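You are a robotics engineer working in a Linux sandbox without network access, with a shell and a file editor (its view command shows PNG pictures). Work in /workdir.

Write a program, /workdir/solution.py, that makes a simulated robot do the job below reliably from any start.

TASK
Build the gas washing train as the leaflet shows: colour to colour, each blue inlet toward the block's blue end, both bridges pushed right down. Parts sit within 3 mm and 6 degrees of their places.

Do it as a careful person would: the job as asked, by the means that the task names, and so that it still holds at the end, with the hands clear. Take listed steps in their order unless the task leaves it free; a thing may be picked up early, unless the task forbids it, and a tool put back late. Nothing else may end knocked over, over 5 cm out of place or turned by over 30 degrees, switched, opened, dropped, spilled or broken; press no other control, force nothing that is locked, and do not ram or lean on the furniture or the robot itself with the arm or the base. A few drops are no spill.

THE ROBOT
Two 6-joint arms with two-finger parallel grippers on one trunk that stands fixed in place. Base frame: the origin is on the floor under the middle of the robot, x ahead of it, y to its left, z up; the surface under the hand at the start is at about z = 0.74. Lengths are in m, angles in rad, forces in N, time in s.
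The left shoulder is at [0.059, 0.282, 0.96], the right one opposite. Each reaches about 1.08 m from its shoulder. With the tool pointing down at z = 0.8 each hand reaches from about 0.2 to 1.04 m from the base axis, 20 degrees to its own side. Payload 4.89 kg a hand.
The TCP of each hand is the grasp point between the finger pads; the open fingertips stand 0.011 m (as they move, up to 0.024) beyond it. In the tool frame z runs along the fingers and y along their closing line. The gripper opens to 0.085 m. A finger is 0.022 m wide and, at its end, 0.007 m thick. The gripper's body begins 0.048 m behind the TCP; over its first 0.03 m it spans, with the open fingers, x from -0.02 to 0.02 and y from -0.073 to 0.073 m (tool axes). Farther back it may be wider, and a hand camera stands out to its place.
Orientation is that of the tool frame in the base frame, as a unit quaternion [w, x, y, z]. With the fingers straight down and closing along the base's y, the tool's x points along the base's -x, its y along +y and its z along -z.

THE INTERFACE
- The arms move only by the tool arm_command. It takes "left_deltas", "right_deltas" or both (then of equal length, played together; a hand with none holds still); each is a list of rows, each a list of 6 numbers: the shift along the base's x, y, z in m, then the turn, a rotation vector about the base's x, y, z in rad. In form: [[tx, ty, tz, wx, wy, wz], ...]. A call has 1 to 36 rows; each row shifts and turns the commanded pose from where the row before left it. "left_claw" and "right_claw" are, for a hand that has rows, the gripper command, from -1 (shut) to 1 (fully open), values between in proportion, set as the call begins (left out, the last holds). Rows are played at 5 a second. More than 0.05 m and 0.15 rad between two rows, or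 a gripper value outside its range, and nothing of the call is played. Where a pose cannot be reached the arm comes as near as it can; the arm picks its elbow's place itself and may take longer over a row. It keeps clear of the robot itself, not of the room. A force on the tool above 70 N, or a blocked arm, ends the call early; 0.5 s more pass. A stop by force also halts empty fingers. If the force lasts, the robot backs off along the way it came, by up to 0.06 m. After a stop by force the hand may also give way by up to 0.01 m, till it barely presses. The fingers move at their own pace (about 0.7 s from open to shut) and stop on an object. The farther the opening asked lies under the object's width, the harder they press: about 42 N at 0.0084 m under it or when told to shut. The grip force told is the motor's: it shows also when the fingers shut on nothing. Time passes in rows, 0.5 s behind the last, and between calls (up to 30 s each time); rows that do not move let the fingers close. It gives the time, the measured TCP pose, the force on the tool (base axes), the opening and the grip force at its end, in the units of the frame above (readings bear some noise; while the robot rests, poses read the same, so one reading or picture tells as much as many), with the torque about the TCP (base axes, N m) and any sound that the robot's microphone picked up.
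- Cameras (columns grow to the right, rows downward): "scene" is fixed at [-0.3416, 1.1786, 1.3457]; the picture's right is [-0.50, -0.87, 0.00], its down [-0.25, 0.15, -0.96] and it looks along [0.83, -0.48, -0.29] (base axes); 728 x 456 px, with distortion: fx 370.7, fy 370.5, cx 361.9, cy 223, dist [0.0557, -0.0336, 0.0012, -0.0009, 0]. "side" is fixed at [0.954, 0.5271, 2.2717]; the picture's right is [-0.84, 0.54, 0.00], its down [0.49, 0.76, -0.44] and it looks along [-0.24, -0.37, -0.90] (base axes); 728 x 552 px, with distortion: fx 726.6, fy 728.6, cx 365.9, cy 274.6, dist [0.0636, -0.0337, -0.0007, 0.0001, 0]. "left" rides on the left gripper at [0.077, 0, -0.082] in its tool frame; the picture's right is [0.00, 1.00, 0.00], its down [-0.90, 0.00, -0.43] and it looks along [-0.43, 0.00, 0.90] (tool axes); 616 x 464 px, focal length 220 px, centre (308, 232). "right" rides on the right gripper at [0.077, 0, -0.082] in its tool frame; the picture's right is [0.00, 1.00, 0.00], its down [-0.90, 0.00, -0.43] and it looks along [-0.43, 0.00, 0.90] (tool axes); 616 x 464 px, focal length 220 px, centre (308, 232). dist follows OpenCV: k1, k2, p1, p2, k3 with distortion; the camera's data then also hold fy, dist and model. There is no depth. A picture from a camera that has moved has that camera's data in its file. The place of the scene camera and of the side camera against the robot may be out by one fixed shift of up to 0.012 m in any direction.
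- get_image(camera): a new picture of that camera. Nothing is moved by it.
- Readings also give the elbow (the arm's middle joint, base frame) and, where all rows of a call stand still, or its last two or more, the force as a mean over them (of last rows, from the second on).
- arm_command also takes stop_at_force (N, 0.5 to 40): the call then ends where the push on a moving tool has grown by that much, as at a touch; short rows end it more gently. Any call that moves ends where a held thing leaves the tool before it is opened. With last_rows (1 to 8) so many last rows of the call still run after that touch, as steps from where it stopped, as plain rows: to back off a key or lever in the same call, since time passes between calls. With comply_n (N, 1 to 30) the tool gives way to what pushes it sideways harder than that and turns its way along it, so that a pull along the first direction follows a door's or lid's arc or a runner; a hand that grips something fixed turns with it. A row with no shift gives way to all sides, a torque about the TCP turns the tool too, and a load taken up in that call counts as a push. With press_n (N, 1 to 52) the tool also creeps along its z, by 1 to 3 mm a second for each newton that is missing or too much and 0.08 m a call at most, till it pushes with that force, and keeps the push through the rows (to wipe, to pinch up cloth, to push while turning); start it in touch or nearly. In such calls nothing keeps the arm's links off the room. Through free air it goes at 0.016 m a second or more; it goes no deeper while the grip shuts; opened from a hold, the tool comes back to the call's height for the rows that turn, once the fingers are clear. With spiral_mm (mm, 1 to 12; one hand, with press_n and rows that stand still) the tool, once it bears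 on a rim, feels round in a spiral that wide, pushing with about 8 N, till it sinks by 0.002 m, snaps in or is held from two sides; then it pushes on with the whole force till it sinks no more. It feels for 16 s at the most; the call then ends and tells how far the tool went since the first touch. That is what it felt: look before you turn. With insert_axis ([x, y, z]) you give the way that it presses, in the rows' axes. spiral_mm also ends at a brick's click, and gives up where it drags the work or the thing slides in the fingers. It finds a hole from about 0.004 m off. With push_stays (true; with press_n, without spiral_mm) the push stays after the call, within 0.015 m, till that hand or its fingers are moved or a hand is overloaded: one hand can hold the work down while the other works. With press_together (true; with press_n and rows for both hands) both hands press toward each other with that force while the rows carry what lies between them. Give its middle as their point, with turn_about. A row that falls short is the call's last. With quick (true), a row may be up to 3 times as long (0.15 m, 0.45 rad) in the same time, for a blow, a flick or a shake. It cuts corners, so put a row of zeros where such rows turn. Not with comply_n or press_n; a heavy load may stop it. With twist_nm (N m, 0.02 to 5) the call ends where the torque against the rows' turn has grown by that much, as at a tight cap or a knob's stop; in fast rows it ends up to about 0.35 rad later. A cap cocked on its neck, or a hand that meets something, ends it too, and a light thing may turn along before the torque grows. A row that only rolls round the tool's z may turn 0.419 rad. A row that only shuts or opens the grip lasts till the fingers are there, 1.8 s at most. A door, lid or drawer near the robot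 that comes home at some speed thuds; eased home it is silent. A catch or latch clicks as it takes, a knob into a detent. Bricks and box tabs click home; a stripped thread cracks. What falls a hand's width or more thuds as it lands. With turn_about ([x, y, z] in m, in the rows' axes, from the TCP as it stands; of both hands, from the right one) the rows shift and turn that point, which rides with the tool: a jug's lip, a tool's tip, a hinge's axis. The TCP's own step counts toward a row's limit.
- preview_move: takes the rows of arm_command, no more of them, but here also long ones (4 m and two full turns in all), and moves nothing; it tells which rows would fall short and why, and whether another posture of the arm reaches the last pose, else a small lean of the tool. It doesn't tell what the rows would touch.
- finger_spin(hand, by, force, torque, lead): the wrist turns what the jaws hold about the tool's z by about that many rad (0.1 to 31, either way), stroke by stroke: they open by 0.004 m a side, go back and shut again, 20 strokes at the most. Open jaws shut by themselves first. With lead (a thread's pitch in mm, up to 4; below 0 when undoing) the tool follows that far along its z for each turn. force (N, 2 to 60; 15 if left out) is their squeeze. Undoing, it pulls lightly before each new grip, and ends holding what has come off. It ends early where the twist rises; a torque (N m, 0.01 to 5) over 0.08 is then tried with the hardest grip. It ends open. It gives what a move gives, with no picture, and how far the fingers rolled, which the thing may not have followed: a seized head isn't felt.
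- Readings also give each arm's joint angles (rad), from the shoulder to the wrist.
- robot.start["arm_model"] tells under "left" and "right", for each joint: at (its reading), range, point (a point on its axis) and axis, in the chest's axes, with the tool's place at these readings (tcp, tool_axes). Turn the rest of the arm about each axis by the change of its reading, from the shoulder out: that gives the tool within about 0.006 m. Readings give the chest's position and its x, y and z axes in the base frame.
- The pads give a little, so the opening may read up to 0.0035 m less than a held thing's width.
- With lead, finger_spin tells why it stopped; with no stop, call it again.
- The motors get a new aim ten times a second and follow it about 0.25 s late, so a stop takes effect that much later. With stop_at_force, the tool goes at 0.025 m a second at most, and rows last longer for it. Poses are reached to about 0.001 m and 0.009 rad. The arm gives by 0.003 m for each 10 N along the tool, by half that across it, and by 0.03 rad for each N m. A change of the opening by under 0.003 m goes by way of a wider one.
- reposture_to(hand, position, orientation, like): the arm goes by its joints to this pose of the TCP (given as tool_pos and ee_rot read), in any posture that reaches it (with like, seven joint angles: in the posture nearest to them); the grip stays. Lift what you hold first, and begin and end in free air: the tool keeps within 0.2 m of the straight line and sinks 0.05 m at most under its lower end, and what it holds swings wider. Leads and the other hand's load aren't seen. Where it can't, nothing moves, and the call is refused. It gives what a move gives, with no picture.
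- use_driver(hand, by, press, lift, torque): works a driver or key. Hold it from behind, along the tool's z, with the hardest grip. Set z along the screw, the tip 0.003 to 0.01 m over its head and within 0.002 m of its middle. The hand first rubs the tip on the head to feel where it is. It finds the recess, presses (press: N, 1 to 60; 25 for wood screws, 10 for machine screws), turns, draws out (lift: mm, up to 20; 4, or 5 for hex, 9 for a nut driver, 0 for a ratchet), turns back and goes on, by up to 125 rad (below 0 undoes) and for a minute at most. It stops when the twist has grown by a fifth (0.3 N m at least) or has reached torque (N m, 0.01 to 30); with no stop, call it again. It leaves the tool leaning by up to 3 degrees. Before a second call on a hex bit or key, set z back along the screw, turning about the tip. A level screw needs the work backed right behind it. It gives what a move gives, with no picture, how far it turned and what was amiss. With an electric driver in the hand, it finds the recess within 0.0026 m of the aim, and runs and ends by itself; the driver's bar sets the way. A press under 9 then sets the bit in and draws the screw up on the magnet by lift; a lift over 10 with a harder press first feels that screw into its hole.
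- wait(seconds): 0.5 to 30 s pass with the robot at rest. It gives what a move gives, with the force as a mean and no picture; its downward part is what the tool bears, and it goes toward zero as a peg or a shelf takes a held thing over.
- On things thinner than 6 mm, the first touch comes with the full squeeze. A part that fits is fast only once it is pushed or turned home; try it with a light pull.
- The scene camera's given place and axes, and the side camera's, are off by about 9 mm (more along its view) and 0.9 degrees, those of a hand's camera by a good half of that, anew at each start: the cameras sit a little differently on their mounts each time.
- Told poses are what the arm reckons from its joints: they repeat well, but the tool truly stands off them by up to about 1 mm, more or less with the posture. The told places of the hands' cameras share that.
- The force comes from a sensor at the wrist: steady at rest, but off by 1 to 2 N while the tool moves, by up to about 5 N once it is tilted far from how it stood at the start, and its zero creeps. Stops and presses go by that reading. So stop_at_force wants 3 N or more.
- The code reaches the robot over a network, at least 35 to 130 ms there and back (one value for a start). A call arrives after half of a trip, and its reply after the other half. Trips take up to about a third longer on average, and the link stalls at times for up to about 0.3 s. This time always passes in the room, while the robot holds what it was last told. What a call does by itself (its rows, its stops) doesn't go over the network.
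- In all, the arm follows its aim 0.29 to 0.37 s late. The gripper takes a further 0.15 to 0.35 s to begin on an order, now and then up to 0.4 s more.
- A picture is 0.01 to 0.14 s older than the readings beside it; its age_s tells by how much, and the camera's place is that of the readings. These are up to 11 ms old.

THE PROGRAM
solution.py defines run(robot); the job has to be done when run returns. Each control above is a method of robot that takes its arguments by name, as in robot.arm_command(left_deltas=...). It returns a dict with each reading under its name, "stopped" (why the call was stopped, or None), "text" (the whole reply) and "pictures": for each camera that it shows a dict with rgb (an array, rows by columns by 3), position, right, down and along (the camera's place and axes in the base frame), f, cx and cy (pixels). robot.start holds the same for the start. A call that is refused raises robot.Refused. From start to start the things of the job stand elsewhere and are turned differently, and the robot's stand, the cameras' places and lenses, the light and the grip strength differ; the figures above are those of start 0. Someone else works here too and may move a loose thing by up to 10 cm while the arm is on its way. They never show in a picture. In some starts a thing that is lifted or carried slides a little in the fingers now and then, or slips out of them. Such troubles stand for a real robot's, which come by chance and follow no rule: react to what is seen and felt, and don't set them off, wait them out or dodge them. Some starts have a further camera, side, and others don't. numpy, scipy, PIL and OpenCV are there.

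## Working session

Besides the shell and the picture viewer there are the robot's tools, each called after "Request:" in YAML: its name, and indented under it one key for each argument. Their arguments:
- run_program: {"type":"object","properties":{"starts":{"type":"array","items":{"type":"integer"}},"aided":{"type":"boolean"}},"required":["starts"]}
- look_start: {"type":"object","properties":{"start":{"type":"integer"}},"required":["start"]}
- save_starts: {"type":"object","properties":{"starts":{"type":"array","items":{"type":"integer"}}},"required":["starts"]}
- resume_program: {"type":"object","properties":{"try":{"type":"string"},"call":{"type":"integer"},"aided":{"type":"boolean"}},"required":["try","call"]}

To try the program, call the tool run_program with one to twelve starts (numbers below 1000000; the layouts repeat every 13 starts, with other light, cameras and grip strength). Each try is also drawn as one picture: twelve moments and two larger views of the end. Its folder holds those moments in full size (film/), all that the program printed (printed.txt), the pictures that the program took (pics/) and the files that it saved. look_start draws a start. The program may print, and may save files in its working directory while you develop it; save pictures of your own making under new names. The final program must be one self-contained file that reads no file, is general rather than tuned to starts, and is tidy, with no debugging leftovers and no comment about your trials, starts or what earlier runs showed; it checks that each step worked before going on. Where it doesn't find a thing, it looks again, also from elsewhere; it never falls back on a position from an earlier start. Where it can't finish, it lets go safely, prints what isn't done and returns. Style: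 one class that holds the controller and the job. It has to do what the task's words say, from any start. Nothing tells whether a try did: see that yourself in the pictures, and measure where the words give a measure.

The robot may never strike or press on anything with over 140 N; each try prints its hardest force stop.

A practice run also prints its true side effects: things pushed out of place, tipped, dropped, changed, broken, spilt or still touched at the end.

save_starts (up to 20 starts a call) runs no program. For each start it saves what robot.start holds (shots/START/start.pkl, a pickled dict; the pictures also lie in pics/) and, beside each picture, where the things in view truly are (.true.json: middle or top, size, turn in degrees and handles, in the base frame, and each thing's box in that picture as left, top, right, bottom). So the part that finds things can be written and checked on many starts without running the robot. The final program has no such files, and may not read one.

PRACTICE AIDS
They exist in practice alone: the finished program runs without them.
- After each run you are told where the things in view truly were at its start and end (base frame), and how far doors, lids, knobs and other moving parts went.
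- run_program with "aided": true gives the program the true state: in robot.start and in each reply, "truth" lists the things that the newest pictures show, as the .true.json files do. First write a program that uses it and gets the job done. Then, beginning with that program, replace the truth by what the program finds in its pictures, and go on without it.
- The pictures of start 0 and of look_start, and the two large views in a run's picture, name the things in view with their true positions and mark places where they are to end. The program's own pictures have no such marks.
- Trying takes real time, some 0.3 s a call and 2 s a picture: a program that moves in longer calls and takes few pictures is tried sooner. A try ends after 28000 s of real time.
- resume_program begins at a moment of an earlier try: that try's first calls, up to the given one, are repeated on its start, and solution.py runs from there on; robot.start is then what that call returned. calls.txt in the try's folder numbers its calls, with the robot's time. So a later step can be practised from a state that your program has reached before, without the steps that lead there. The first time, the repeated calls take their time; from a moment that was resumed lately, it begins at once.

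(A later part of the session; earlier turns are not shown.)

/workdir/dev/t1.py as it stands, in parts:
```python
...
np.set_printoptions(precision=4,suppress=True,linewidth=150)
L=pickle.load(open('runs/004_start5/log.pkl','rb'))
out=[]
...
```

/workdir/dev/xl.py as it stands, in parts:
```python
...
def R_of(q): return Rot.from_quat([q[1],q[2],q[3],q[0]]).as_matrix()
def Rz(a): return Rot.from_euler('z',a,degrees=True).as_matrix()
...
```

View /workdir/v/a.png

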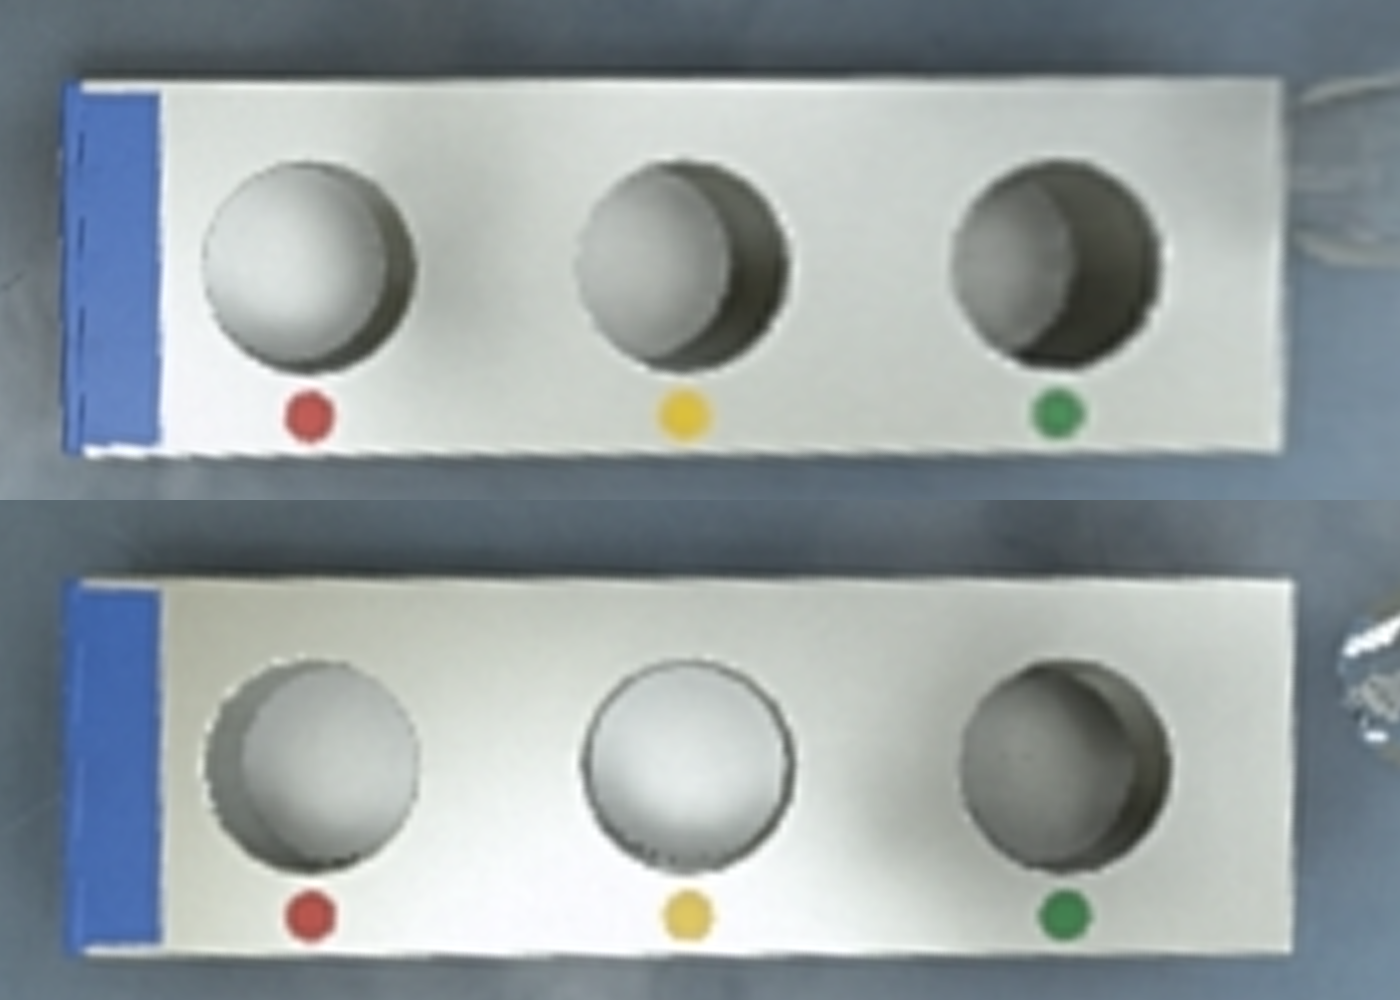

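```bash
cd /workdir; cat > dev/t2.py <<'E'
import pickle,cv2,numpy as np,sys,os,json
sys.path.insert(0,'dev')
from xl import *
np.set_printoptions(precision=2,suppress=True,linewidth=200)
def hsv(c): return cv2.cvtColor(np.float32(c).reshape(1,1,3),cv2.COLOR_RGB2HSV)[0,0]
for i in sorted(map(int,os.listdir('shots'))):
    s=pickle.load(open(f'shots/{i}/start.pkl','rb'))
    for h in('right',):
        p=s['pictures'][h]; C=np.c_[p['right'],p['down'],p['along']]
        T=[t for t in json.load(open(f'shots/{i}/pics/000_{h}.true.json'))['things'] if t['name']=='bottle block']
        if not T: continue
        b=T[0]
        def col(x,y,z=0.017,k=0):
            q=(np.array(b['centre'])+Rz(b['yaw'])@[x,y,z]-p['position'])@C
            u,v=int(q[0]/q[2]*p['f']+308),int(q[1]/q[2]*p['f']+232)
            if not(8<u<608 and 8<v<456): return np.zeros(3)
            w=p['rgb'][v-5:v+6,u-5:u+6].reshape(-1,3).astype(float)
            if k: 
                w=w[np.argsort(w.max(1)-w.min(1))[-5:]]
            return np.median(w,0)
        f=lambda c:'%3d %.2f %3d'%tuple(hsv(c))
        print(str(i).rjust(6),'white',col(.04,0.01),'| table',f(col(0.04,.075,-.017)),'|',f(col(0.04,-.06,-.017)),'| blue',f(col(-.115,0,k=1)),'| r',f(col(-.074,-.03,k=1)),'| y',f(col(.002,-.03,k=1)),'| g',f(col(.078,-.03,k=1)), 'noise %.1f'%np.median(np.abs(cv2.Laplacian(p['rgb'][...,1].astype('f4'),-1))))
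E
python3 dev/t2.py
```

```text
     0 white [204. 200. 189.] | table 211 0.19 131 | 206 0.14 116 | blue 220 0.59 189 | r   2 0.57 194 | y  44 0.60 226 | g 123 0.40 120 noise 3.0
     1 white [220. 234. 240.] | table 208 0.17 156 | 207 0.25 110 | blue 219 0.64 169 | r   1 0.59 156 | y  51 0.62 188 | g 134 0.43 113 noise 3.0
     2 white [200. 201. 179.] | table 197 0.19 140 | 192 0.15 127 | blue 217 0.52 204 | r   7 0.49 188 | y  49 0.58 225 | g 117 0.41 123 noise 3.0
     3 white [255. 249. 251.] | table 212 0.22 151 | 219 0.15 169 | blue 220 0.62 193 | r   3 0.54 168 | y  45 0.48 235 | g 138 0.25 154 noise 2.0
     4 white [228. 211. 197.] | table 212 0.11 132 | 210 0.02 127 | blue 218 0.60 182 | r   4 0.69 207 | y  43 0.65 242 | g 112 0.35 143 noise 6.0
     5 white [189. 195. 190.] | table 207 0.26 100 | 207 0.20 109 | blue 218 0.61 109 | r   3 0.65 142 | y  48 0.68 191 | g 132 0.43 116 noise 3.0
     6 white [254. 250. 246.] | table 202 0.12 139 | 120 0.04 106 | blue 220 0.47 184 | r   4 0.42 184 | y  44 0.46 226 | g 120 0.33 128 noise 2.0
     7 white [255. 255. 255.] | table 201 0.11 150 | 198 0.09 140 | blue 218 0.61 173 | r   5 0.69 183 | y  46 0.63 233 | g 124 0.25 165 noise 2.0
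     8 white [255. 255. 255.] | table 204 0.10 144 | 195 0.07 115 | blue 219 0.57 188 | r   4 0.66 204 | y  44 0.61 241 | g 118 0.31 143 noise 4.0
     9 white [252. 255. 255.] | table 204 0.23 160 | 200 0.16 162 | blue 218 0.64 206 | r   3 0.60 186 | y  52 0.49 233 | g 141 0.27 176 noise 4.0
    10 white [184. 195. 186.] | table 203 0.23 122 | 200 0.25 107 | blue 219 0.61 155 | r   2 0.60 128 | y  52 0.72 169 | g 133 0.55 119 noise 6.0
    11 white [157. 170. 161.] | table 208 0.31 146 | 204 0.27 112 | blue 218 0.65 201 | r   6 0.56 140 | y  54 0.69 191 | g 137 0.54 126 noise 5.0
    12 white [255. 251. 245.] | table 197 0.12 140 | 195 0.09 128 | blue 219 0.55 181 | r   5 0.54 189 | y  47 0.49 235 | g 123 0.34 138 noise 4.0
    13 white [223. 225. 210.] | table 204 0.20 138 | 195 0.15 125 | blue 218 0.57 202 | r   3 0.52 189 | y  48 0.52 222 | g 123 0.39 128 noise 4.0
    14 white [255. 255. 255.] | table 200 0.20 179 | 200 0.22 157 | blue 219 0.55 239 | r   4 0.46 219 | y  57 0.51 246 | g 127 0.39 151 noise 3.0
    15 white [242. 245. 232.] | table 197 0.17 123 | 188 0.10 137 | blue 217 0.60 175 | r   5 0.62 168 | y  47 0.60 214 | g 123 0.29 135 noise 5.0
    16 white [237. 241. 247.] | table 207 0.21 124 | 210 0.14 152 | blue 219 0.58 182 | r   2 0.50 180 | y  49 0.45 222 | g 133 0.36 148 noise 4.0
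    17 white [173. 182. 187.] | table 211 0.30 115 | 208 0.25 118 | blue 220 0.69 173 | r   1 0.64 154 | y  49 0.61 189 | g 141 0.43 109 noise 2.0
    18 white [161. 158. 147.] | table 204 0.16  96 | 201 0.10 110 | blue 218 0.60 164 | r   3 0.65 171 | y  45 0.67 193 | g 124 0.42  93 noise 5.0
    19 white [200. 207. 197.] | table 207 0.28 162 | 205 0.22 126 | blue 218 0.65 225 | r   4 0.62 182 | y  52 0.64 234 | g 134 0.43 139 noise 6.0
    20 white [172. 167. 147.] | table 200 0.14 111 |  57 0.25 164 | blue 219 0.52 172 | r   6 0.60 160 | y  46 0.63 209 | g 110 0.39 119 noise 3.0
    21 white [171. 174. 160.] | table 202 0.21 126 | 200 0.17 105 | blue 217 0.62 198 | r   3 0.54 189 | y  50 0.62 206 | g 124 0.44 113 noise 2.0
    22 white [205. 206. 198.] | table 205 0.18 142 | 210 0.17 121 | blue 218 0.60 186 | r   3 0.66 188 | y  48 0.76 219 | g 128 0.40 145 noise 6.0
    23 white [128. 127. 112.] | table 195 0.11 112 | 171 0.11  65 | blue 219 0.55 158 | r   5 0.62 158 | y  47 0.76 162 | g 125 0.48  91 noise 4.0
    24 white [255. 252. 246.] | table 212 0.17 177 | 207 0.17 151 | blue 220 0.48 229 | r 359 0.40 224 | y  49 0.47 252 | g 132 0.41 149 noise 3.0
    25 white [255. 255. 255.] | table 212 0.20 169 | 212 0.18 146 | blue 220 0.60 221 | r   1 0.58 210 | y  48 0.52 250 | g 135 0.32 166 noise 3.0
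    26 white [189. 191. 187.] | table 210 0.25 125 | 207 0.20 121 | blue 220 0.63 180 | r   1 0.56 176 | y  48 0.59 205 | g 132 0.46 121 noise 2.0
    27 white [255. 255. 255.] | table 205 0.14 169 | 207 0.16 163 | blue 218 0.57 223 | r   3 0.52 229 | y  53 0.42 253 | g 130 0.33 170 noise 4.0
   100 white [247. 254. 255.] | table 202 0.22 171 | 202 0.23 139 | blue 217 0.65 208 | r   3 0.62 195 | y  53 0.64 229 | g 139 0.38 159 noise 3.0
  1001 white [244. 251. 248.] | table 208 0.24 150 | 205 0.18 146 | blue 219 0.60 205 | r   0 0.46 200 | y  48 0.49 235 | g 134 0.40 139 noise 5.0
 20002 white [240. 236. 233.] | table 206 0.16 160 | 206 0.12 152 | blue 218 0.58 219 | r   4 0.53 208 | y  51 0.39 236 | g 126 0.24 160 noise 4.0
300003 white [245. 241. 238.] | table 194 0.11 161 | 170 0.03 181 | blue 217 0.54 207 | r   7 0.52 223 | y  54 0.32 242 | g 113 0.28 171 noise 5.0
999999 white [255. 254. 254.] | table 207 0.21 156 | 200 0.16 147 | blue 218 0.63 219 | r   3 0.64 217 | y  48 0.58 249 | g 134 0.38 162 noise 6.0
```

```bash
cd /workdir; cat > dev/core.py <<'E'
import itertools
from types import SimpleNamespace as Record

import cv2
import numpy as np
from scipy.spatial.transform import Rotation

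X, Y, Z = np.eye(3)
MM = 0.001
FREE = 1.0


def frame(rotation=np.eye(3), position=(0, 0, 0)):
    pose = np.eye(4)
    pose[:3, :3] = rotation
    pose[:3, 3] = position
    return pose


def turn(vector):
    return Rotation.from_rotvec(vector).as_matrix()


def shift(vector):
    return frame(position=vector)


def twist(six):
    return frame(turn(six[3:]), six[:3])


def upright(position, yaw):
    return frame(turn(Z * yaw), position)


def invert(pose):
    return frame(pose[:3, :3].T, -pose[:3, :3].T @ pose[:3, 3])


def apply(pose, points):
    return np.asarray(points) @ pose[:3, :3].T + pose[:3, 3]


def unit(vectors):
    vectors = np.asarray(vectors, float)
    return vectors / (np.linalg.norm(vectors, axis=-1, keepdims=True) + 1e-12)


def ring(count):
    angles = np.arange(count) * 2 * np.pi / count
    return np.c_[np.cos(angles), np.sin(angles), np.zeros(count)]


def solid(points, planes, tone, clear):
    centre = (points.min(0) + points.max(0)) / 2
    return Record(points=points, planes=planes, tone=tone, clear=clear, centre=centre,
                  radius=np.linalg.norm(points - centre, axis=1).max())


def lathe(profile, x=0.0, y=0.0, tone=None, clear=False):
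    profile, axis = np.array(profile) * MM, np.array([x, y, 0]) * MM
    points = np.vstack([axis + ring(36) * r + Z * z for r, z in profile])
    normals = np.vstack([ring(12), Z, -Z])
    planes = np.c_[normals, -(points @ normals.T).max(0)]
    return solid(points, planes, tone, clear)


def box(xs, ys, zs, tone=None, clear=False, pose=np.eye(4)):
    points = apply(pose, np.array(list(itertools.product(xs, ys, zs))) * MM)
    normals = np.vstack([np.eye(3), -np.eye(3)]) @ pose[:3, :3].T
    return solid(points, np.c_[normals, -(points @ normals.T).max(0)], tone, clear)


def edge_marks(corners, tone=None, normal=Z, closed=True, step=4.0):
    """Samples of a flat outline that runs anticlockwise round its normal: point, way out, normal."""
    corners = np.array(corners, float)
    rows = []
    for a, b in list(zip(corners, np.roll(corners, -1, 0)))[:None if closed else -1]:
        count = max(1, int(np.linalg.norm(b - a) / step))
        out = unit(np.cross(b - a, normal))
        rows += [np.r_[(a + (b - a) * (i + 0.5) / count) * MM, out, normal] for i in range(count)]
    return Record(rows=np.array(rows), tone=tone)


def rectangle_marks(xs, ys, z, tone=None, step=4.0):
    return edge_marks([(xs[i], ys[j], z) for i, j in ((0, 0), (1, 0), (1, 1), (0, 1))], tone, step=step)


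def circle_marks(x, y, z, radius, tone=None, count=24):
    out = ring(count)
    return Record(rows=np.c_[(out * radius + (x, y, z)) * MM, out, np.tile(Z, (count, 1))], tone=tone)


def band_marks(radius, zs, tone, count=48):
    out = ring(count)
    rows = [np.c_[(out * radius + Z * z) * MM, np.tile(way, (count, 1)), out] for z, way in zip(zs, (-Z, Z))]
    return Record(rows=np.vstack(rows), tone=tone)


def ramp(values, low, high):
    return np.clip((values - low) / (high - low), 0, 1)


def white_gains(rgb):
    pixels = cv2.blur(rgb, (5, 5)).reshape(-1, 3).astype(np.float32)
    top, low = pixels.max(1), pixels.min(1)
    pixels = pixels[(top < 245) & (top > 60) & (top - low < 0.22 * top)]
    if len(pixels) < 500:
        return np.ones(3, np.float32)
    bright = pixels[pixels[:, 1] >= np.quantile(pixels[:, 1], 0.85)]
    white = np.median(bright, axis=0)
    return np.clip(white.mean() / white, 0.85, 1.18).astype(np.float32)


def tone_maps(image):
    hue, sat, val = cv2.split(cv2.cvtColor(cv2.GaussianBlur(image, (0, 0), 0.6), cv2.COLOR_RGB2HSV))
    lit = ramp(sat * val, 12, 24)

    def near(middle, width):
        return ramp(np.abs((hue - middle + 180) % 360 - 180), width + 8, width)

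    maps = {"red": near(2, 14) * ramp(sat, 0.28, 0.45) * lit,
            "yellow": near(47, 10) * ramp(sat, 0.36, 0.52) * ramp(sat * val, 40, 70),
            "green": near(135, 28) * ramp(sat, 0.18, 0.33) * lit,
            "blue": near(226, 11) * ramp(sat, 0.42, 0.54) * lit,
            "white": ramp(sat, 0.3, 0.2) * ramp(val, 70, 130) * ramp(image[..., 0] / (image[..., 2] + 1), 0.9, 0.98)}
    return {tone: values.astype(np.float32) for tone, values in maps.items()}


def sample(image, pixels):
    shape = pixels.shape[:-1]
    flat = pixels.reshape(-1, 2).astype(np.float32)
    padded = np.zeros((-(-len(flat) // 512) * 512, 2), np.float32)
    padded[:len(flat)] = flat
    values = cv2.remap(image, padded.reshape(-1, 512, 2), None, cv2.INTER_LINEAR)
    return values.reshape(len(padded), *image.shape[2:])[:len(flat)].reshape(shape + image.shape[2:])


def camera_pose(view):
    return view.told @ view.trim


def project(view, local):
    depth = np.maximum(local[..., 2:], 0.01)
    return local[..., :2] / depth * view.focal + view.centre


def pixels_of(view, points):
    return project(view, apply(invert(camera_pose(view)), points))


def hidden(eye, points, parts, skip=None):
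    """Which points have an opaque solid of the parts between themselves and the eye."""
    result = np.zeros(len(points), bool)
    for part in parts:
        back = invert(part.pose)
        start, rays = apply(back, eye), (points - eye) @ part.pose[:3, :3]
        lengths = np.linalg.norm(rays, axis=1)
        for body in part.solids:
            if body.clear or body is skip:
                continue
            to_centre = body.centre - start
            along = rays @ to_centre / lengths
            close = np.flatnonzero(to_centre @ to_centre - along ** 2 < body.radius ** 2)
            if not len(close):
                continue
            height = body.planes[:, :3] @ start + body.planes[:, 3] + 0.3 * MM
            slope = rays[close] @ body.planes[:, :3].T
            crossing = -height / np.where(np.abs(slope) < 1e-9, 1e-9, slope)
            enter = np.where(slope < -1e-9, crossing, 0).max(1)
            leave = np.where(slope >= -1e-9, crossing, 9).min(1)
            result[close] |= (enter < leave) & (enter < 1 - 0.5 * MM / lengths[close])
    return result


def outlines(part, view, others):
    """Visible edge samples of a part: (tone, points in the base frame, pixels, normals in the picture)."""
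    camera = camera_pose(view)
    eye, to_camera = camera[:3, 3], invert(camera) @ part.pose
    groups = []
    for body in part.solids:
        local = apply(to_camera, body.points)
        if body.tone is None or local[:, 2].min() < 0.02:
            continue
        flat = project(view, local)
        order = cv2.convexHull(flat.astype(np.float32), returnPoints=False)[:, 0]
        order = np.r_[order, order[0]]
        steps = np.diff(flat[order], axis=0)
        run = np.r_[0, np.cumsum(np.linalg.norm(steps, axis=1) + 1e-9)]
        count = int(np.clip(run[-1] / 2.0, 8, 70))
        at = (np.arange(count) + 0.5) * run[-1] / count
        side = np.searchsorted(run, at) - 1
        share = ((at - run[side]) / (run[side + 1] - run[side]))[:, None]
        points = body.points[order[side]] * (1 - share) + body.points[order[side + 1]] * share
        groups.append((body, body.tone, points, unit(steps[side][:, ::-1] * (1, -1))))
    for marks in part.marks:
        points, out, normal = np.split(marks.rows, 3, axis=1)
        facing = np.sum(unit(apply(invert(part.pose), eye) - points) * normal, axis=1) > 0.25
        facing &= apply(to_camera, points)[:, 2] > 0.03
        points, out, normal = points[facing], out[facing], normal[facing]
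        here, across, along = (project(view, apply(to_camera, points + step * MM))
                               for step in (0, out, np.cross(normal, out)))
        normals = unit((along - here)[:, ::-1] * (1, -1))
        normals *= np.sign(np.sum(normals * (across - here), axis=1, keepdims=True))
        groups.append((None, marks.tone, points, normals))
    found = []
    for body, tone, points, normals in groups:
        if not len(points):
            continue
        points = apply(part.pose, points)
        pixels = pixels_of(view, points)
        keep = sample(view.open, pixels) > 0.99
        keep[keep] = ~hidden(eye, points[keep], [part] + others, body)
        if keep.any():
            found.append((tone, points[keep], pixels[keep], normals[keep]))
    return found


def find_edges(view, tone, pixels, normals, reach):
    """Along each normal, the offset in pixels of the best edge of that tone, and its strength."""
    offsets = np.arange(-reach - 2.5, reach + 2.51, 0.5)
    line = pixels[:, None] + normals[:, None] * offsets[:, None]
    colours = sample(view.image, line)
    contrast = np.linalg.norm(colours[:, 7:-3] - colours[:, 3:-7], axis=2)
    strength = contrast / (contrast + 25)
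    if tone not in (None, "any"):
        inside = sample(view.maps[tone], line)
        drop = inside[:, 2:-8] - inside[:, 8:-2]
        if tone == "white":
            brighter = colours[:, 3:-7].min(2) > colours[:, 7:-3].min(2)
            drop = np.maximum(drop, 0.7 * inside[:, 2:-8] * brighter)
        strength = strength * np.clip(drop, 0, 1)
    best = np.argmax(strength * np.exp(-0.5 * (offsets[5:-5] / (reach + 0.5)) ** 2), axis=1)
    rows = np.arange(len(best))
    window = colours[rows[:, None], best[:, None] + np.arange(11)]
    slopes = np.diff(window, axis=1)
    slopes = np.maximum(np.einsum("nkc,nc->nk", slopes, unit(slopes[:, 3:7].sum(1))), 0)
    slopes = np.maximum(slopes - 0.3 * slopes[:, 2:8].max(1, keepdims=True), 0) * (0.3, 0.7, 1, 1, 1, 1, 1, 1, 0.7, 0.3)
    fine = slopes @ (np.arange(10) - 4.5) / (slopes.sum(1) + 1e-6) * 0.5
    return offsets[best + 5] + fine, strength[rows, best]


def refine(parts, views, others=(), reaches=(5, 3, 2, 1.5), trim=None):
    """Fits the parts' poses to the edges in the views; with trim, a camera's mount too.

    part.slack holds how far each of its six freedoms may go, in the axes part.basis.
    Each part gets .support, the share of its visible outline that lies on an edge."""
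    count = 6 * len(parts) + 6
    slack = np.concatenate([part.slack for part in parts] + [[6 * MM] * 3 + [0.012] * 3])
    stiffness = 1 / np.maximum(slack, 1e-7) ** 2
    total = np.zeros(count)
    for reach in reaches:
        rows, misses, weights, owners = [], [], [], []
        for view in views:
            camera = camera_pose(view)
            for index, part in enumerate(parts):
                rest = [other for other in list(parts) + list(others) if other is not part]
                basis = part.pose @ part.basis
                for tone, points, pixels, normals in outlines(part, view, rest):
                    miss, strength = find_edges(view, tone, pixels, normals, reach)
                    local = apply(invert(camera), points)
                    pull = np.c_[normals, -np.sum(normals * local[:, :2], axis=1) / local[:, 2]]
                    pull *= view.focal / local[:, 2:]
                    own = pull @ camera[:3, :3].T @ basis[:3, :3]
                    row = np.zeros((len(points), count))
                    row[:, 6 * index:6 * index + 6] = np.c_[own, np.cross(apply(invert(basis), points), own)]
                    if view.trim is trim:
                        row[:, -6:] = -np.c_[pull, np.cross(local, pull)]
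                    rows.append(row)
                    misses.append(miss)
                    weights.append(ramp(strength, 0.12, 0.45) * (0.6 if tone in ("white", "any", None) else 1))
                    owners.append(np.full(len(points), index))
        if not rows:
            for part in parts:
                part.support, part.samples = 0.0, 0
            return
        rows, misses, weights, owners = (np.concatenate(a) for a in (rows, misses, weights, owners))
        step = np.zeros(count)
        for scale in np.array([1.0, 0.6, 0.4, 0.3, 0.3]) * reach:
            robust = weights / (1 + ((misses - rows @ step) / scale) ** 2) ** 2
            step = np.linalg.solve(rows.T @ (rows * robust[:, None]) + np.diag(stiffness),
                                   rows.T @ (robust * misses) - stiffness * total)
        total += step
        on_edge = (np.abs(misses - rows @ step) < 1.0) & (weights > 0.2)
        for index, part in enumerate(parts):
            part.pose = part.pose @ part.basis @ twist(step[6 * index:6 * index + 6]) @ invert(part.basis)
            part.samples = int(np.sum(owners == index))
            part.support = on_edge[owners == index].sum() / max(part.samples, 1)
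        if trim is not None:
            trim[:] = trim @ twist(step[-6:])
E
cat > dev/du.py <<'E'
# dev utilities
import pickle,cv2,numpy as np,sys
from core import *
from xl import R_of
np.set_printoptions(precision=4,suppress=True,linewidth=170)
def mkview(h,st,p,trim,gains=None):
    if gains is None: gains=white_gains(p['rgb'])
    image=p['rgb'].astype('f4')*gains
    C=np.c_[p['right'],p['down'],p['along']]; C=Rotation.from_matrix(C).as_matrix()
    dark=(cv2.blur(p['rgb'].max(2),(3,3))<50).astype('u1'); dark[:260]=0
    dark=cv2.morphologyEx(dark,cv2.MORPH_OPEN,np.ones((7,7),'u1'))
    op=1-cv2.dilate(dark,np.ones((25,25),'u1')); op[:4]=op[-4:]=0; op[:,:4]=op[:,-4:]=0
    return Record(hand=h,told=frame(C,p['position']),trim=trim,image=image,maps=tone_maps(image),open=op.astype('f4'),focal=p['f'],centre=np.array([p['cx']-.5,p['cy']-.5]),
      tool=frame(R_of(st[h+'_ee_rot']),st[h+'_tool_pos']),width=st[h+'_width'])
def loadviews(run,trims):
    L=pickle.load(open(f'/workdir/runs/{run}/log.pkl','rb'))
    g={}
    for h,st,r in L: g.setdefault(h,[]).append(white_gains(r['pictures'][h]['rgb']))
    return [mkview(h,st,r['pictures'][h],trims[h],np.median(g[h],0)) for h,st,r in L]
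def mkpart(solids,marks,pose,slack=None):
    return Record(solids=solids,marks=marks,pose=pose,basis=np.eye(4),slack=np.array(slack if slack is not None else [FREE]*6,float))
def overlay(view,parts,size=400,half=None,centre=None,others=()):
    G=[g for p in parts for g in outlines(p,view,[o for o in list(parts)+list(others) if o is not p])]
    if centre is None:
        px=np.vstack([g[2] for g in G]) if G else pixels_of(view,parts[0].pose[None,:3,3])
        c=(px.min(0)+px.max(0))/2; half=half or max(px.max(0)-px.min(0))/2+12
    else: c=pixels_of(view,np.array(centre))
    k=size/2/half
    M=np.array([[k,0,size/2-k*c[0]],[0,k,size/2-k*c[1]]])
    im=cv2.warpAffine(np.clip(view.image[...,::-1],0,255).astype('u1'),M,(size,size),flags=cv2.INTER_CUBIC)
    for tone,P,px,n in G:
        for q in px: cv2.circle(im,tuple(np.int32(((q-c)*k+size/2)*16)),14,(255,0,255) if tone!='red' else (0,255,0),-1,cv2.LINE_AA,4)
    return im
def sheet(path,ims,cols):
    ims=list(ims)
    while len(ims)%cols: ims.append(ims[0]*0)
    cv2.imwrite(path,np.vstack([np.hstack(ims[j:j+cols]) for j in range(0,len(ims),cols)]))
def residuals(part,views,others=()):
    out={}
    for v in views:
        for k,(tone,P,px,n) in enumerate(outlines(part,v,list(others))):
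            m,s=find_edges(v,tone,px,n,2)
            out.setdefault(tone,[]).extend(m[s>.3])
    return {t:(round(float(np.median(m)),2),round(float(np.median(np.abs(m))),2),len(m)) for t,m in out.items() if len(m)}
def shape_fit(build,params,pose,views,others=(),fixed=(),iters=6,slack=None):
    """alternate: joint GN over pose and shape parameters (mm)."""
    params=dict(params); names=[k for k in params if k not in fixed]
    for it in range(iters):
        part=build(params); part.pose=pose
        if slack is not None: part.slack=np.array(slack,float)
        reach=3 if it<2 else 1.5
        refine([part],views,others,reaches=(reach,)); pose=part.pose
        rows=[];ms=[];ws=[]
        var=[]
        for k in names:
            q=dict(params); q[k]+=0.02; p2=build(q); p2.pose=pose; var.append(p2)
        for j in range(6):
            p2=build(params); e=np.zeros(6); e[j]=2e-5 if j<3 else 4e-4; p2.pose=pose@twist(e); var.append(p2)
        from scipy.spatial import cKDTree
        for v in views:
            G=outlines(part,v,list(others))
            if not G: continue
            px=np.vstack([g[2] for g in G]); n=np.vstack([g[3] for g in G])
            E=[find_edges(v,g[0],g[2],g[3],reach) for g in G]
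            J=[]
            for p2 in var:
                G2=outlines(p2,v,list(others)); px2=np.vstack([g[2] for g in G2]); n2=np.vstack([g[3] for g in G2])
                d,i=cKDTree(np.c_[px2,n2]).query(np.c_[px,n])
                J.append(np.where(d<0.3,np.sum((px2[i]-px)*n,1),0)/0.02)
            rows.append(np.array(J).T); ms.append(np.concatenate([e[0] for e in E])); ws.append(ramp(np.concatenate([e[1] for e in E]),.12,.45))
        J=np.vstack(rows); m=np.concatenate(ms); w=np.concatenate(ws); s=np.zeros(J.shape[1])
        reg=np.ones(len(s))*.5
        if slack is not None: reg[-6:]=[.5 if a>1e-4 else 1e9 for a in slack]
        for sc in (1.5,1,.6,.5):
            r=w/(1+((m-J@s)/sc)**2)**2
            H=J.T@(J*r[:,None])+np.diag(reg); s=np.linalg.solve(H,J.T@(r*m))
        for k,d in zip(names,s): params[k]+=d
        pose=pose@twist(s[-6:]*np.r_[[1e-3]*3,[.02]*3])
    sd=np.sqrt(np.diag(np.linalg.inv(H)))*.5
    print({k:'%.2f±%.2f'%(params[k],d) for k,d in zip(names,sd)},'pos',pose[:3,3],'sup %.2f'%part.support)
    part=build(params); part.pose=pose
    return params,part
E
cat > dev/t3.py <<'E'
import sys; sys.path.insert(0,'dev')
from du import *
trims={'right':np.eye(4)}
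V=loadviews('004_start5',trims)
def block(p):
    H=34
    marks=[edge_marks([(p['b1'],-p['w'],H),(p['x1'],-p['w'],H),(p['x1'],p['w'],H),(p['b1'],p['w'],H)],closed=False),
           edge_marks([(p['b1'],-p['bw'],H),(p['b1'],p['bw'],H)],'blue',closed=False,step=3)]
    for k,c in zip((-1,0,1),('red','yellow','green')):
        marks+=[circle_marks(k*p['pitch'],p['sy'],H,p['sr']),circle_marks(k*p['pitch'],p['dy'],H,p['dr'],c,16)]
    return mkpart([box((-126,122),(-38,38),(0,H))],marks,np.eye(4),[FREE,FREE,FREE,0,0,FREE])
P=dict(b1=-106,x1=122,w=38,bw=35,pitch=76,sy=0,sr=21.5,dy=-30,dr=5)
b=block(P); b.pose=upright([0.338,-0.527,0.74],np.radians(93))@shift([.002,0,0])
use=[V[i] for i in (0,1,2,4,26,27,28,29,16,17,18,21,8,11,12)]
for k in range(2):
    refine([b],use,reaches=(8,5,3,2,1.5,1.5),trim=trims['right'])
    T=trims['right']; print(b.pose[:3,3],b.support,b.samples,T[:3,3],np.degrees(Rotation.from_matrix(T[:3,:3]).as_rotvec()),residuals(b,use))
    P,b=shape_fit(block,P,b.pose,use,fixed=('bw',),slack=b.slack,iters=3)
for v in use: print(residuals(b,[v]))
sheet('v/a.png',[overlay(v,[b],500) for v in use[:6]],3)
pickle.dump(trims,open('v/trim5.pkl','wb'))
E
python3 dev/t3.py
```

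```text
[ 0.3383 -0.5251  0.7396] 0.9955063947459385 2893 [ 0.0052  0.0029 -0.0017] [-0.1567 -0.5196 -0.0045] {None: (-0.01, 0.15, 2158), 'blue': (-0.12, 0.16, 192), 'red': (0.12, 0.2, 169), 'yellow': (0.06, 0.2, 192), 'green': (0.15, 0.19, 176)}
{'b1': '-106.20±0.05', 'x1': '122.14±0.06', 'w': '37.98±0.02', 'pitch': '76.06±0.03', 'sy': '0.00±0.04', 'sr': '21.46±0.02', 'dy': '-29.72±0.04', 'dr': '5.21±0.03'} pos [ 0.3383 -0.525   0.7396] sup 1.00
[ 0.3384 -0.525   0.7397] 0.9989594172736732 2883 [ 0.0053  0.003  -0.0017] [-0.1608 -0.5341 -0.007 ] {None: (-0.0, 0.15, 2148), 'blue': (0.01, 0.13, 192), 'red': (-0.02, 0.21, 169), 'yellow': (-0.03, 0.15, 192), 'green': (0.02, 0.14, 176)}
{'b1': '-106.21±0.05', 'x1': '122.15±0.06', 'w': '37.97±0.02', 'pitch': '76.07±0.03', 'sy': '0.01±0.04', 'sr': '21.46±0.02', 'dy': '-29.72±0.04', 'dr': '5.21±0.03'} pos [ 0.3383 -0.525   0.7396] sup 1.00
{None: (0.02, 0.18, 201), 'blue': (-0.35, 0.35, 23), 'red': (-0.22, 0.5, 16), 'yellow': (-0.2, 0.4, 16), 'green': (-0.12, 0.37, 16)}
{None: (-0.0, 0.12, 204), 'blue': (-0.01, 0.08, 20), 'red': (-0.24, 0.34, 16), 'yellow': (-0.32, 0.32, 16), 'green': (-0.07, 0.18, 16)}
{None: (-0.01, 0.12, 204), 'blue': (0.06, 0.07, 23), 'red': (-0.04, 0.14, 16), 'yellow': (-0.11, 0.13, 16), 'green': (-0.01, 0.08, 16)}
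{None: (0.04, 0.2, 189), 'blue': (-0.03, 0.06, 23), 'red': (-0.11, 0.27, 16), 'yellow': (-0.1, 0.23, 16), 'green': (-0.08, 0.18, 16)}
{None: (0.04, 0.18, 204), 'blue': (0.21, 0.21, 23), 'red': (-0.1, 0.19, 16), 'yellow': (0.13, 0.14, 16), 'green': (0.01, 0.18, 16)}
{None: (0.11, 0.16, 109), 'yellow': (0.09, 0.09, 16), 'green': (0.09, 0.09, 16)}
{None: (-0.0, 0.13, 141), 'yellow': (0.14, 0.14, 16), 'green': (0.11, 0.19, 16)}
{None: (-0.01, 0.24, 113), 'blue': (0.1, 0.1, 23), 'red': (-0.03, 0.15, 16), 'yellow': (-0.15, 0.27, 16)}
{None: (-0.05, 0.1, 155), 'red': (0.35, 0.35, 9), 'yellow': (-0.01, 0.15, 16), 'green': (0.02, 0.16, 16)}
{None: (-0.03, 0.1, 180), 'red': (0.09, 0.17, 16), 'yellow': (-0.05, 0.09, 16), 'green': (0.04, 0.07, 16)}
{None: (-0.0, 0.11, 204), 'blue': (0.04, 0.13, 23), 'red': (-0.07, 0.18, 16), 'yellow': (0.02, 0.14, 16), 'green': (0.03, 0.14, 16)}
{None: (0.01, 0.17, 204), 'blue': (-0.03, 0.06, 23), 'red': (-0.16, 0.16, 16), 'yellow': (-0.25, 0.25, 16), 'green': (0.02, 0.11, 16)}
{}
{None: (-0.24, 0.24, 3)}
{None: (0.02, 0.09, 37), 'blue': (-0.14, 0.14, 11), 'red': (0.34, 0.45, 16)}
```

View /workdir/v/a.png

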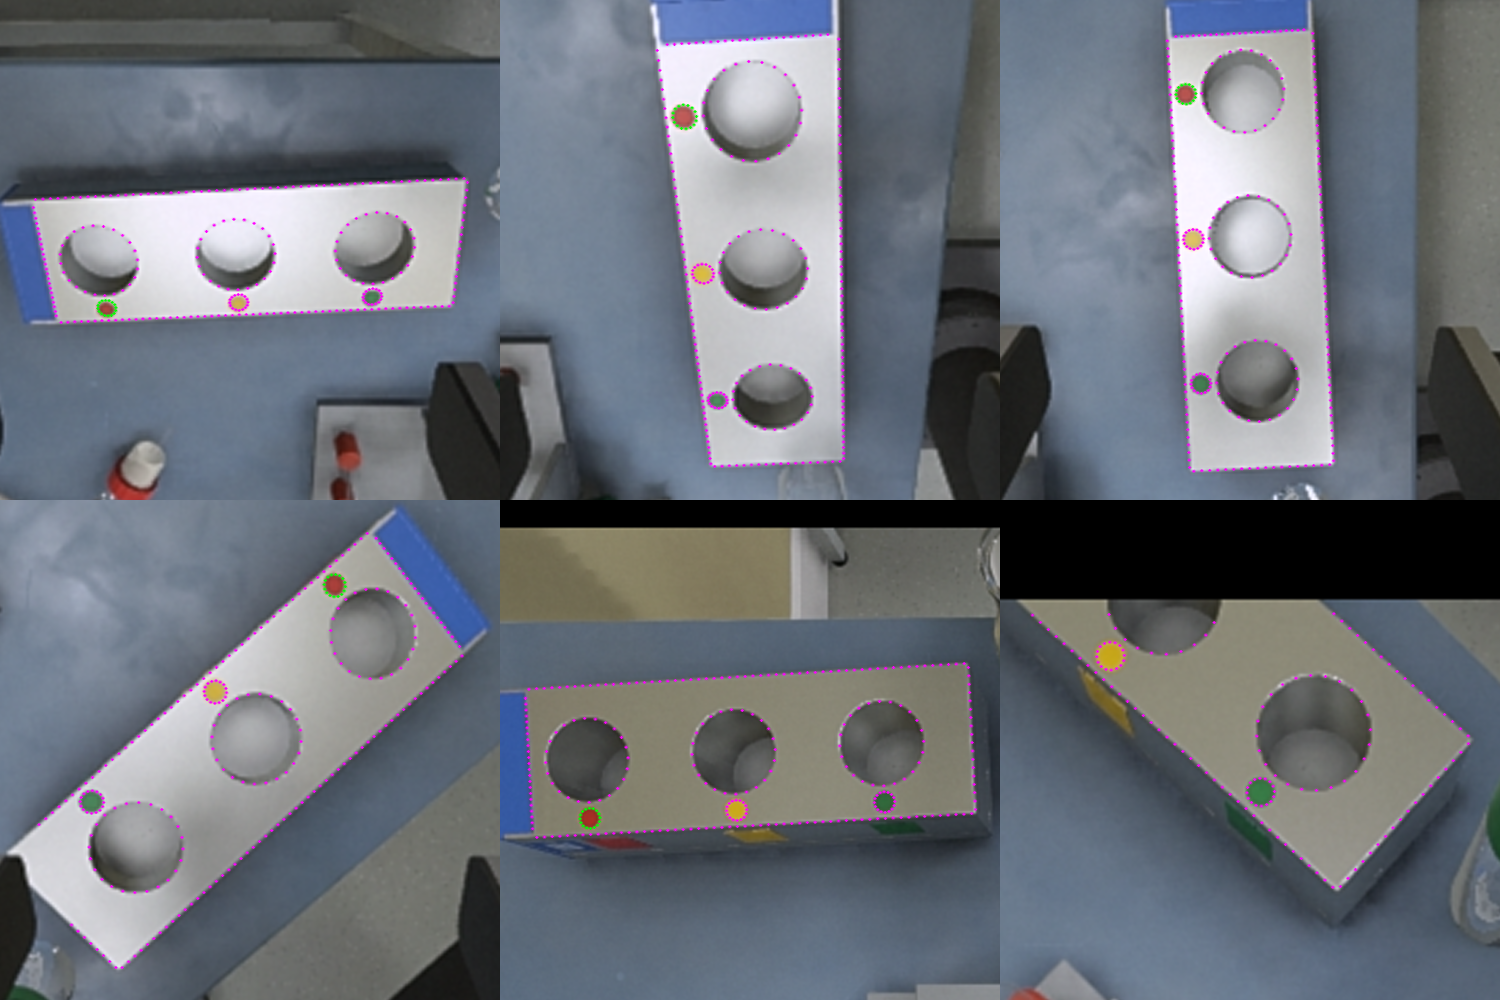

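```bash
cd /workdir; cat > dev/t4.py <<'E'
import sys; sys.path.insert(0,'dev')
from du import *
trims=pickle.load(open('v/trim5.pkl','rb'))
V=loadviews('004_start5',trims)
def head(c):
  def f(p):
    S=[lathe([(p['cr'],0),(p['cr'],p['ch']-p['cc']),(p['cr']-p['cc'],p['ch'])],tone=c),
       lathe([(p['pr1']-p['pc'],-p['pl']),(p['pr1'],-p['pl']+p['pc']*2),(p['pr0'],0)],tone='white'),
       lathe([(p['wr'],p['w0']),(p['wr'],p['w1']-1.5),(p['wr']-1,p['w1'])],x=p['wx'],tone='white'),
       lathe([(p['br'],p['k1']),(p['br'],p['b1']-1.5),(p['br']-1,p['b1'])],x=-p['bx'],tone='blue'),
       lathe([(p['kr'],p['k0']),(p['kr'],p['k1'])],x=-p['bx'],tone='blue')]
    return mkpart(S,[],np.eye(4))
  return f
P=dict(cr=17,ch=16,cc=1,pr0=12.5,pr1=11.5,pl=21,pc=1,wr=3.8,w0=31,w1=52,wx=17,br=3.8,b1=52,bx=17,kr=5.8,k0=31,k1=37)
def init(c,centre,use):
    best=None
    R=Rotation.random(20000,random_state=1).as_matrix()
    pr=[((0,0,-12),'white'),((-17,0,34),'blue'),((-17,0,46),'blue'),((17,0,36),'white'),((17,0,48),'white')]
    sc=0
    for v in use:
        for q,t in pr: sc=sc+sample(cv2.blur(v.maps[t],(5,5)),pixels_of(v,centre+R@((np.array(q)-(0,0,8))*MM)))
    r=R[np.argmax(sc)]; return frame(r,centre-r[:,2]*.008)
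def capc(c,use,guess):
    g=np.stack(np.meshgrid(*[np.arange(-.05,.05,.002)]*2,np.arange(-.01,.02,.002)),-1).reshape(-1,3)+guess
    sc=sum(sample(cv2.GaussianBlur(v.maps[c],(0,0),8),pixels_of(v,g)) for v in use); return g[np.argmax(sc)]
ims=[]
for c,g,ids in(('red',[.518,-.596,.756],range(8,16)),('yellow',[.72,-.35,.754],range(22,26))):
    use=[V[i] for i in ids]
    h=head(c)(P); h.pose=init(c,capc(c,use,np.array(g)),use); refine([h],use,reaches=(10,6,4,3,2))
    Q,h=shape_fit(head(c),P,h.pose,use); print(h.pose, residuals(h,use))
    ims+=[overlay(v,[h],450) for v in use[:7:2]]
def bridge(p):
    return mkpart([lathe([(p['r'],0),(p['r'],p['h']-p['c']),(p['r']-p['c'],p['h'])],x=s*p['x'],tone='red') for s in(-1,1)],[],np.eye(4))
use=[V[i] for i in (16,17,18,19,20,21,27,26,4)]
b=bridge(dict(r=8,h=18,c=1,x=21)); b.pose=upright([.505,-.451,.758],0); refine([b],use)
Q,b=shape_fit(bridge,dict(r=8,h=18,c=1,x=21),b.pose,use); print(b.pose)
ims+=[overlay(v,[b],450) for v in use[:4:3]]
def bottle(p):
    return mkpart([],[band_marks(p['r'],(p['z0'],p['z1']),'red'),circle_marks(0,0,105,p['lr'],None,36)],np.eye(4),[FREE,FREE,0,0,0,0])
use=[V[i] for i in (29,30,31,32,0,1,2,4)]
Pb=dict(r=21,z0=52,z1=64,lr=17)
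b=bottle(Pb); b.pose=upright([.27,-.727,.7397],0); refine([b],use,reaches=(6,4))
Q,b=shape_fit(bottle,Pb,b.pose,use,slack=b.slack,iters=10)
ims+=[overlay(v,[b],450,half=75,centre=[.27,-.727,.80]) for v in use[2:4]]
sheet('v/a.png',ims,5)
E
python3 dev/t4.py
```

```text
{'cr': '16.59±0.04', 'ch': '15.60±0.06', 'cc': '1.75±0.11', 'pr0': '12.27±0.04', 'pr1': '11.79±0.05', 'pl': '21.18±0.05', 'pc': '1.50±0.09', 'wr': '3.87±0.03', 'w0': '32.11±0.12', 'w1': '51.45±0.09', 'wx': '16.97±0.10', 'br': '3.91±0.04', 'b1': '51.46±0.11', 'bx': '17.15±0.11', 'kr': '5.93±0.06', 'k0': '29.52±0.12', 'k1': '35.10±0.15'} pos [ 0.5156 -0.5945  0.7568] sup 0.94
[[-0.4181 -0.2815  0.8637  0.5156]
 [-0.7116 -0.4895 -0.5041 -0.5945]
 [ 0.5646 -0.8253  0.0043  0.7568]
 [ 0.      0.      0.      1.    ]] {'red': (-0.05, 0.23, 453), 'white': (-0.01, 0.16, 807), 'blue': (-0.01, 0.21, 282)}
{'cr': '17.01±0.05', 'ch': '16.10±0.09', 'cc': '2.19±0.18', 'pr0': '12.24±0.08', 'pr1': '11.76±0.07', 'pl': '20.89±0.08', 'pc': '1.43±0.15', 'wr': '3.85±0.04', 'w0': '31.89±0.14', 'w1': '51.63±0.14', 'wx': '17.58±0.21', 'br': '3.82±0.06', 'b1': '52.00±0.20', 'bx': '16.86±0.25', 'kr': '5.97±0.11', 'k0': '31.59±0.19', 'k1': '35.78±0.19'} pos [ 0.7317 -0.3383  0.7563] sup 0.92
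[[ 0.3248  0.6498  0.6872  0.7317]
 [-0.4495 -0.5332  0.7167 -0.3383]
 [ 0.8321 -0.5417  0.119   0.7563]
 [ 0.      0.      0.      1.    ]] {'yellow': (-0.02, 0.2, 208), 'white': (-0.01, 0.13, 355), 'blue': (0.0, 0.21, 126)}
{'r': '7.50±0.07', 'h': '19.01±0.26', 'c': '-0.19±0.10', 'x': '21.02±0.04'} pos [ 0.5052 -0.4507  0.7575] sup 0.92
[[ 1.     -0.0014 -0.0031  0.5052]
 [ 0.0014  1.     -0.0027 -0.4507]
 [ 0.0031  0.0027  1.      0.7575]
 [ 0.      0.      0.      1.    ]]
{'r': '20.78±0.11', 'z0': '53.19±0.16', 'z1': '68.48±0.15', 'lr': '16.20±0.04'} pos [ 0.271  -0.7269  0.7397] sup 0.88
```

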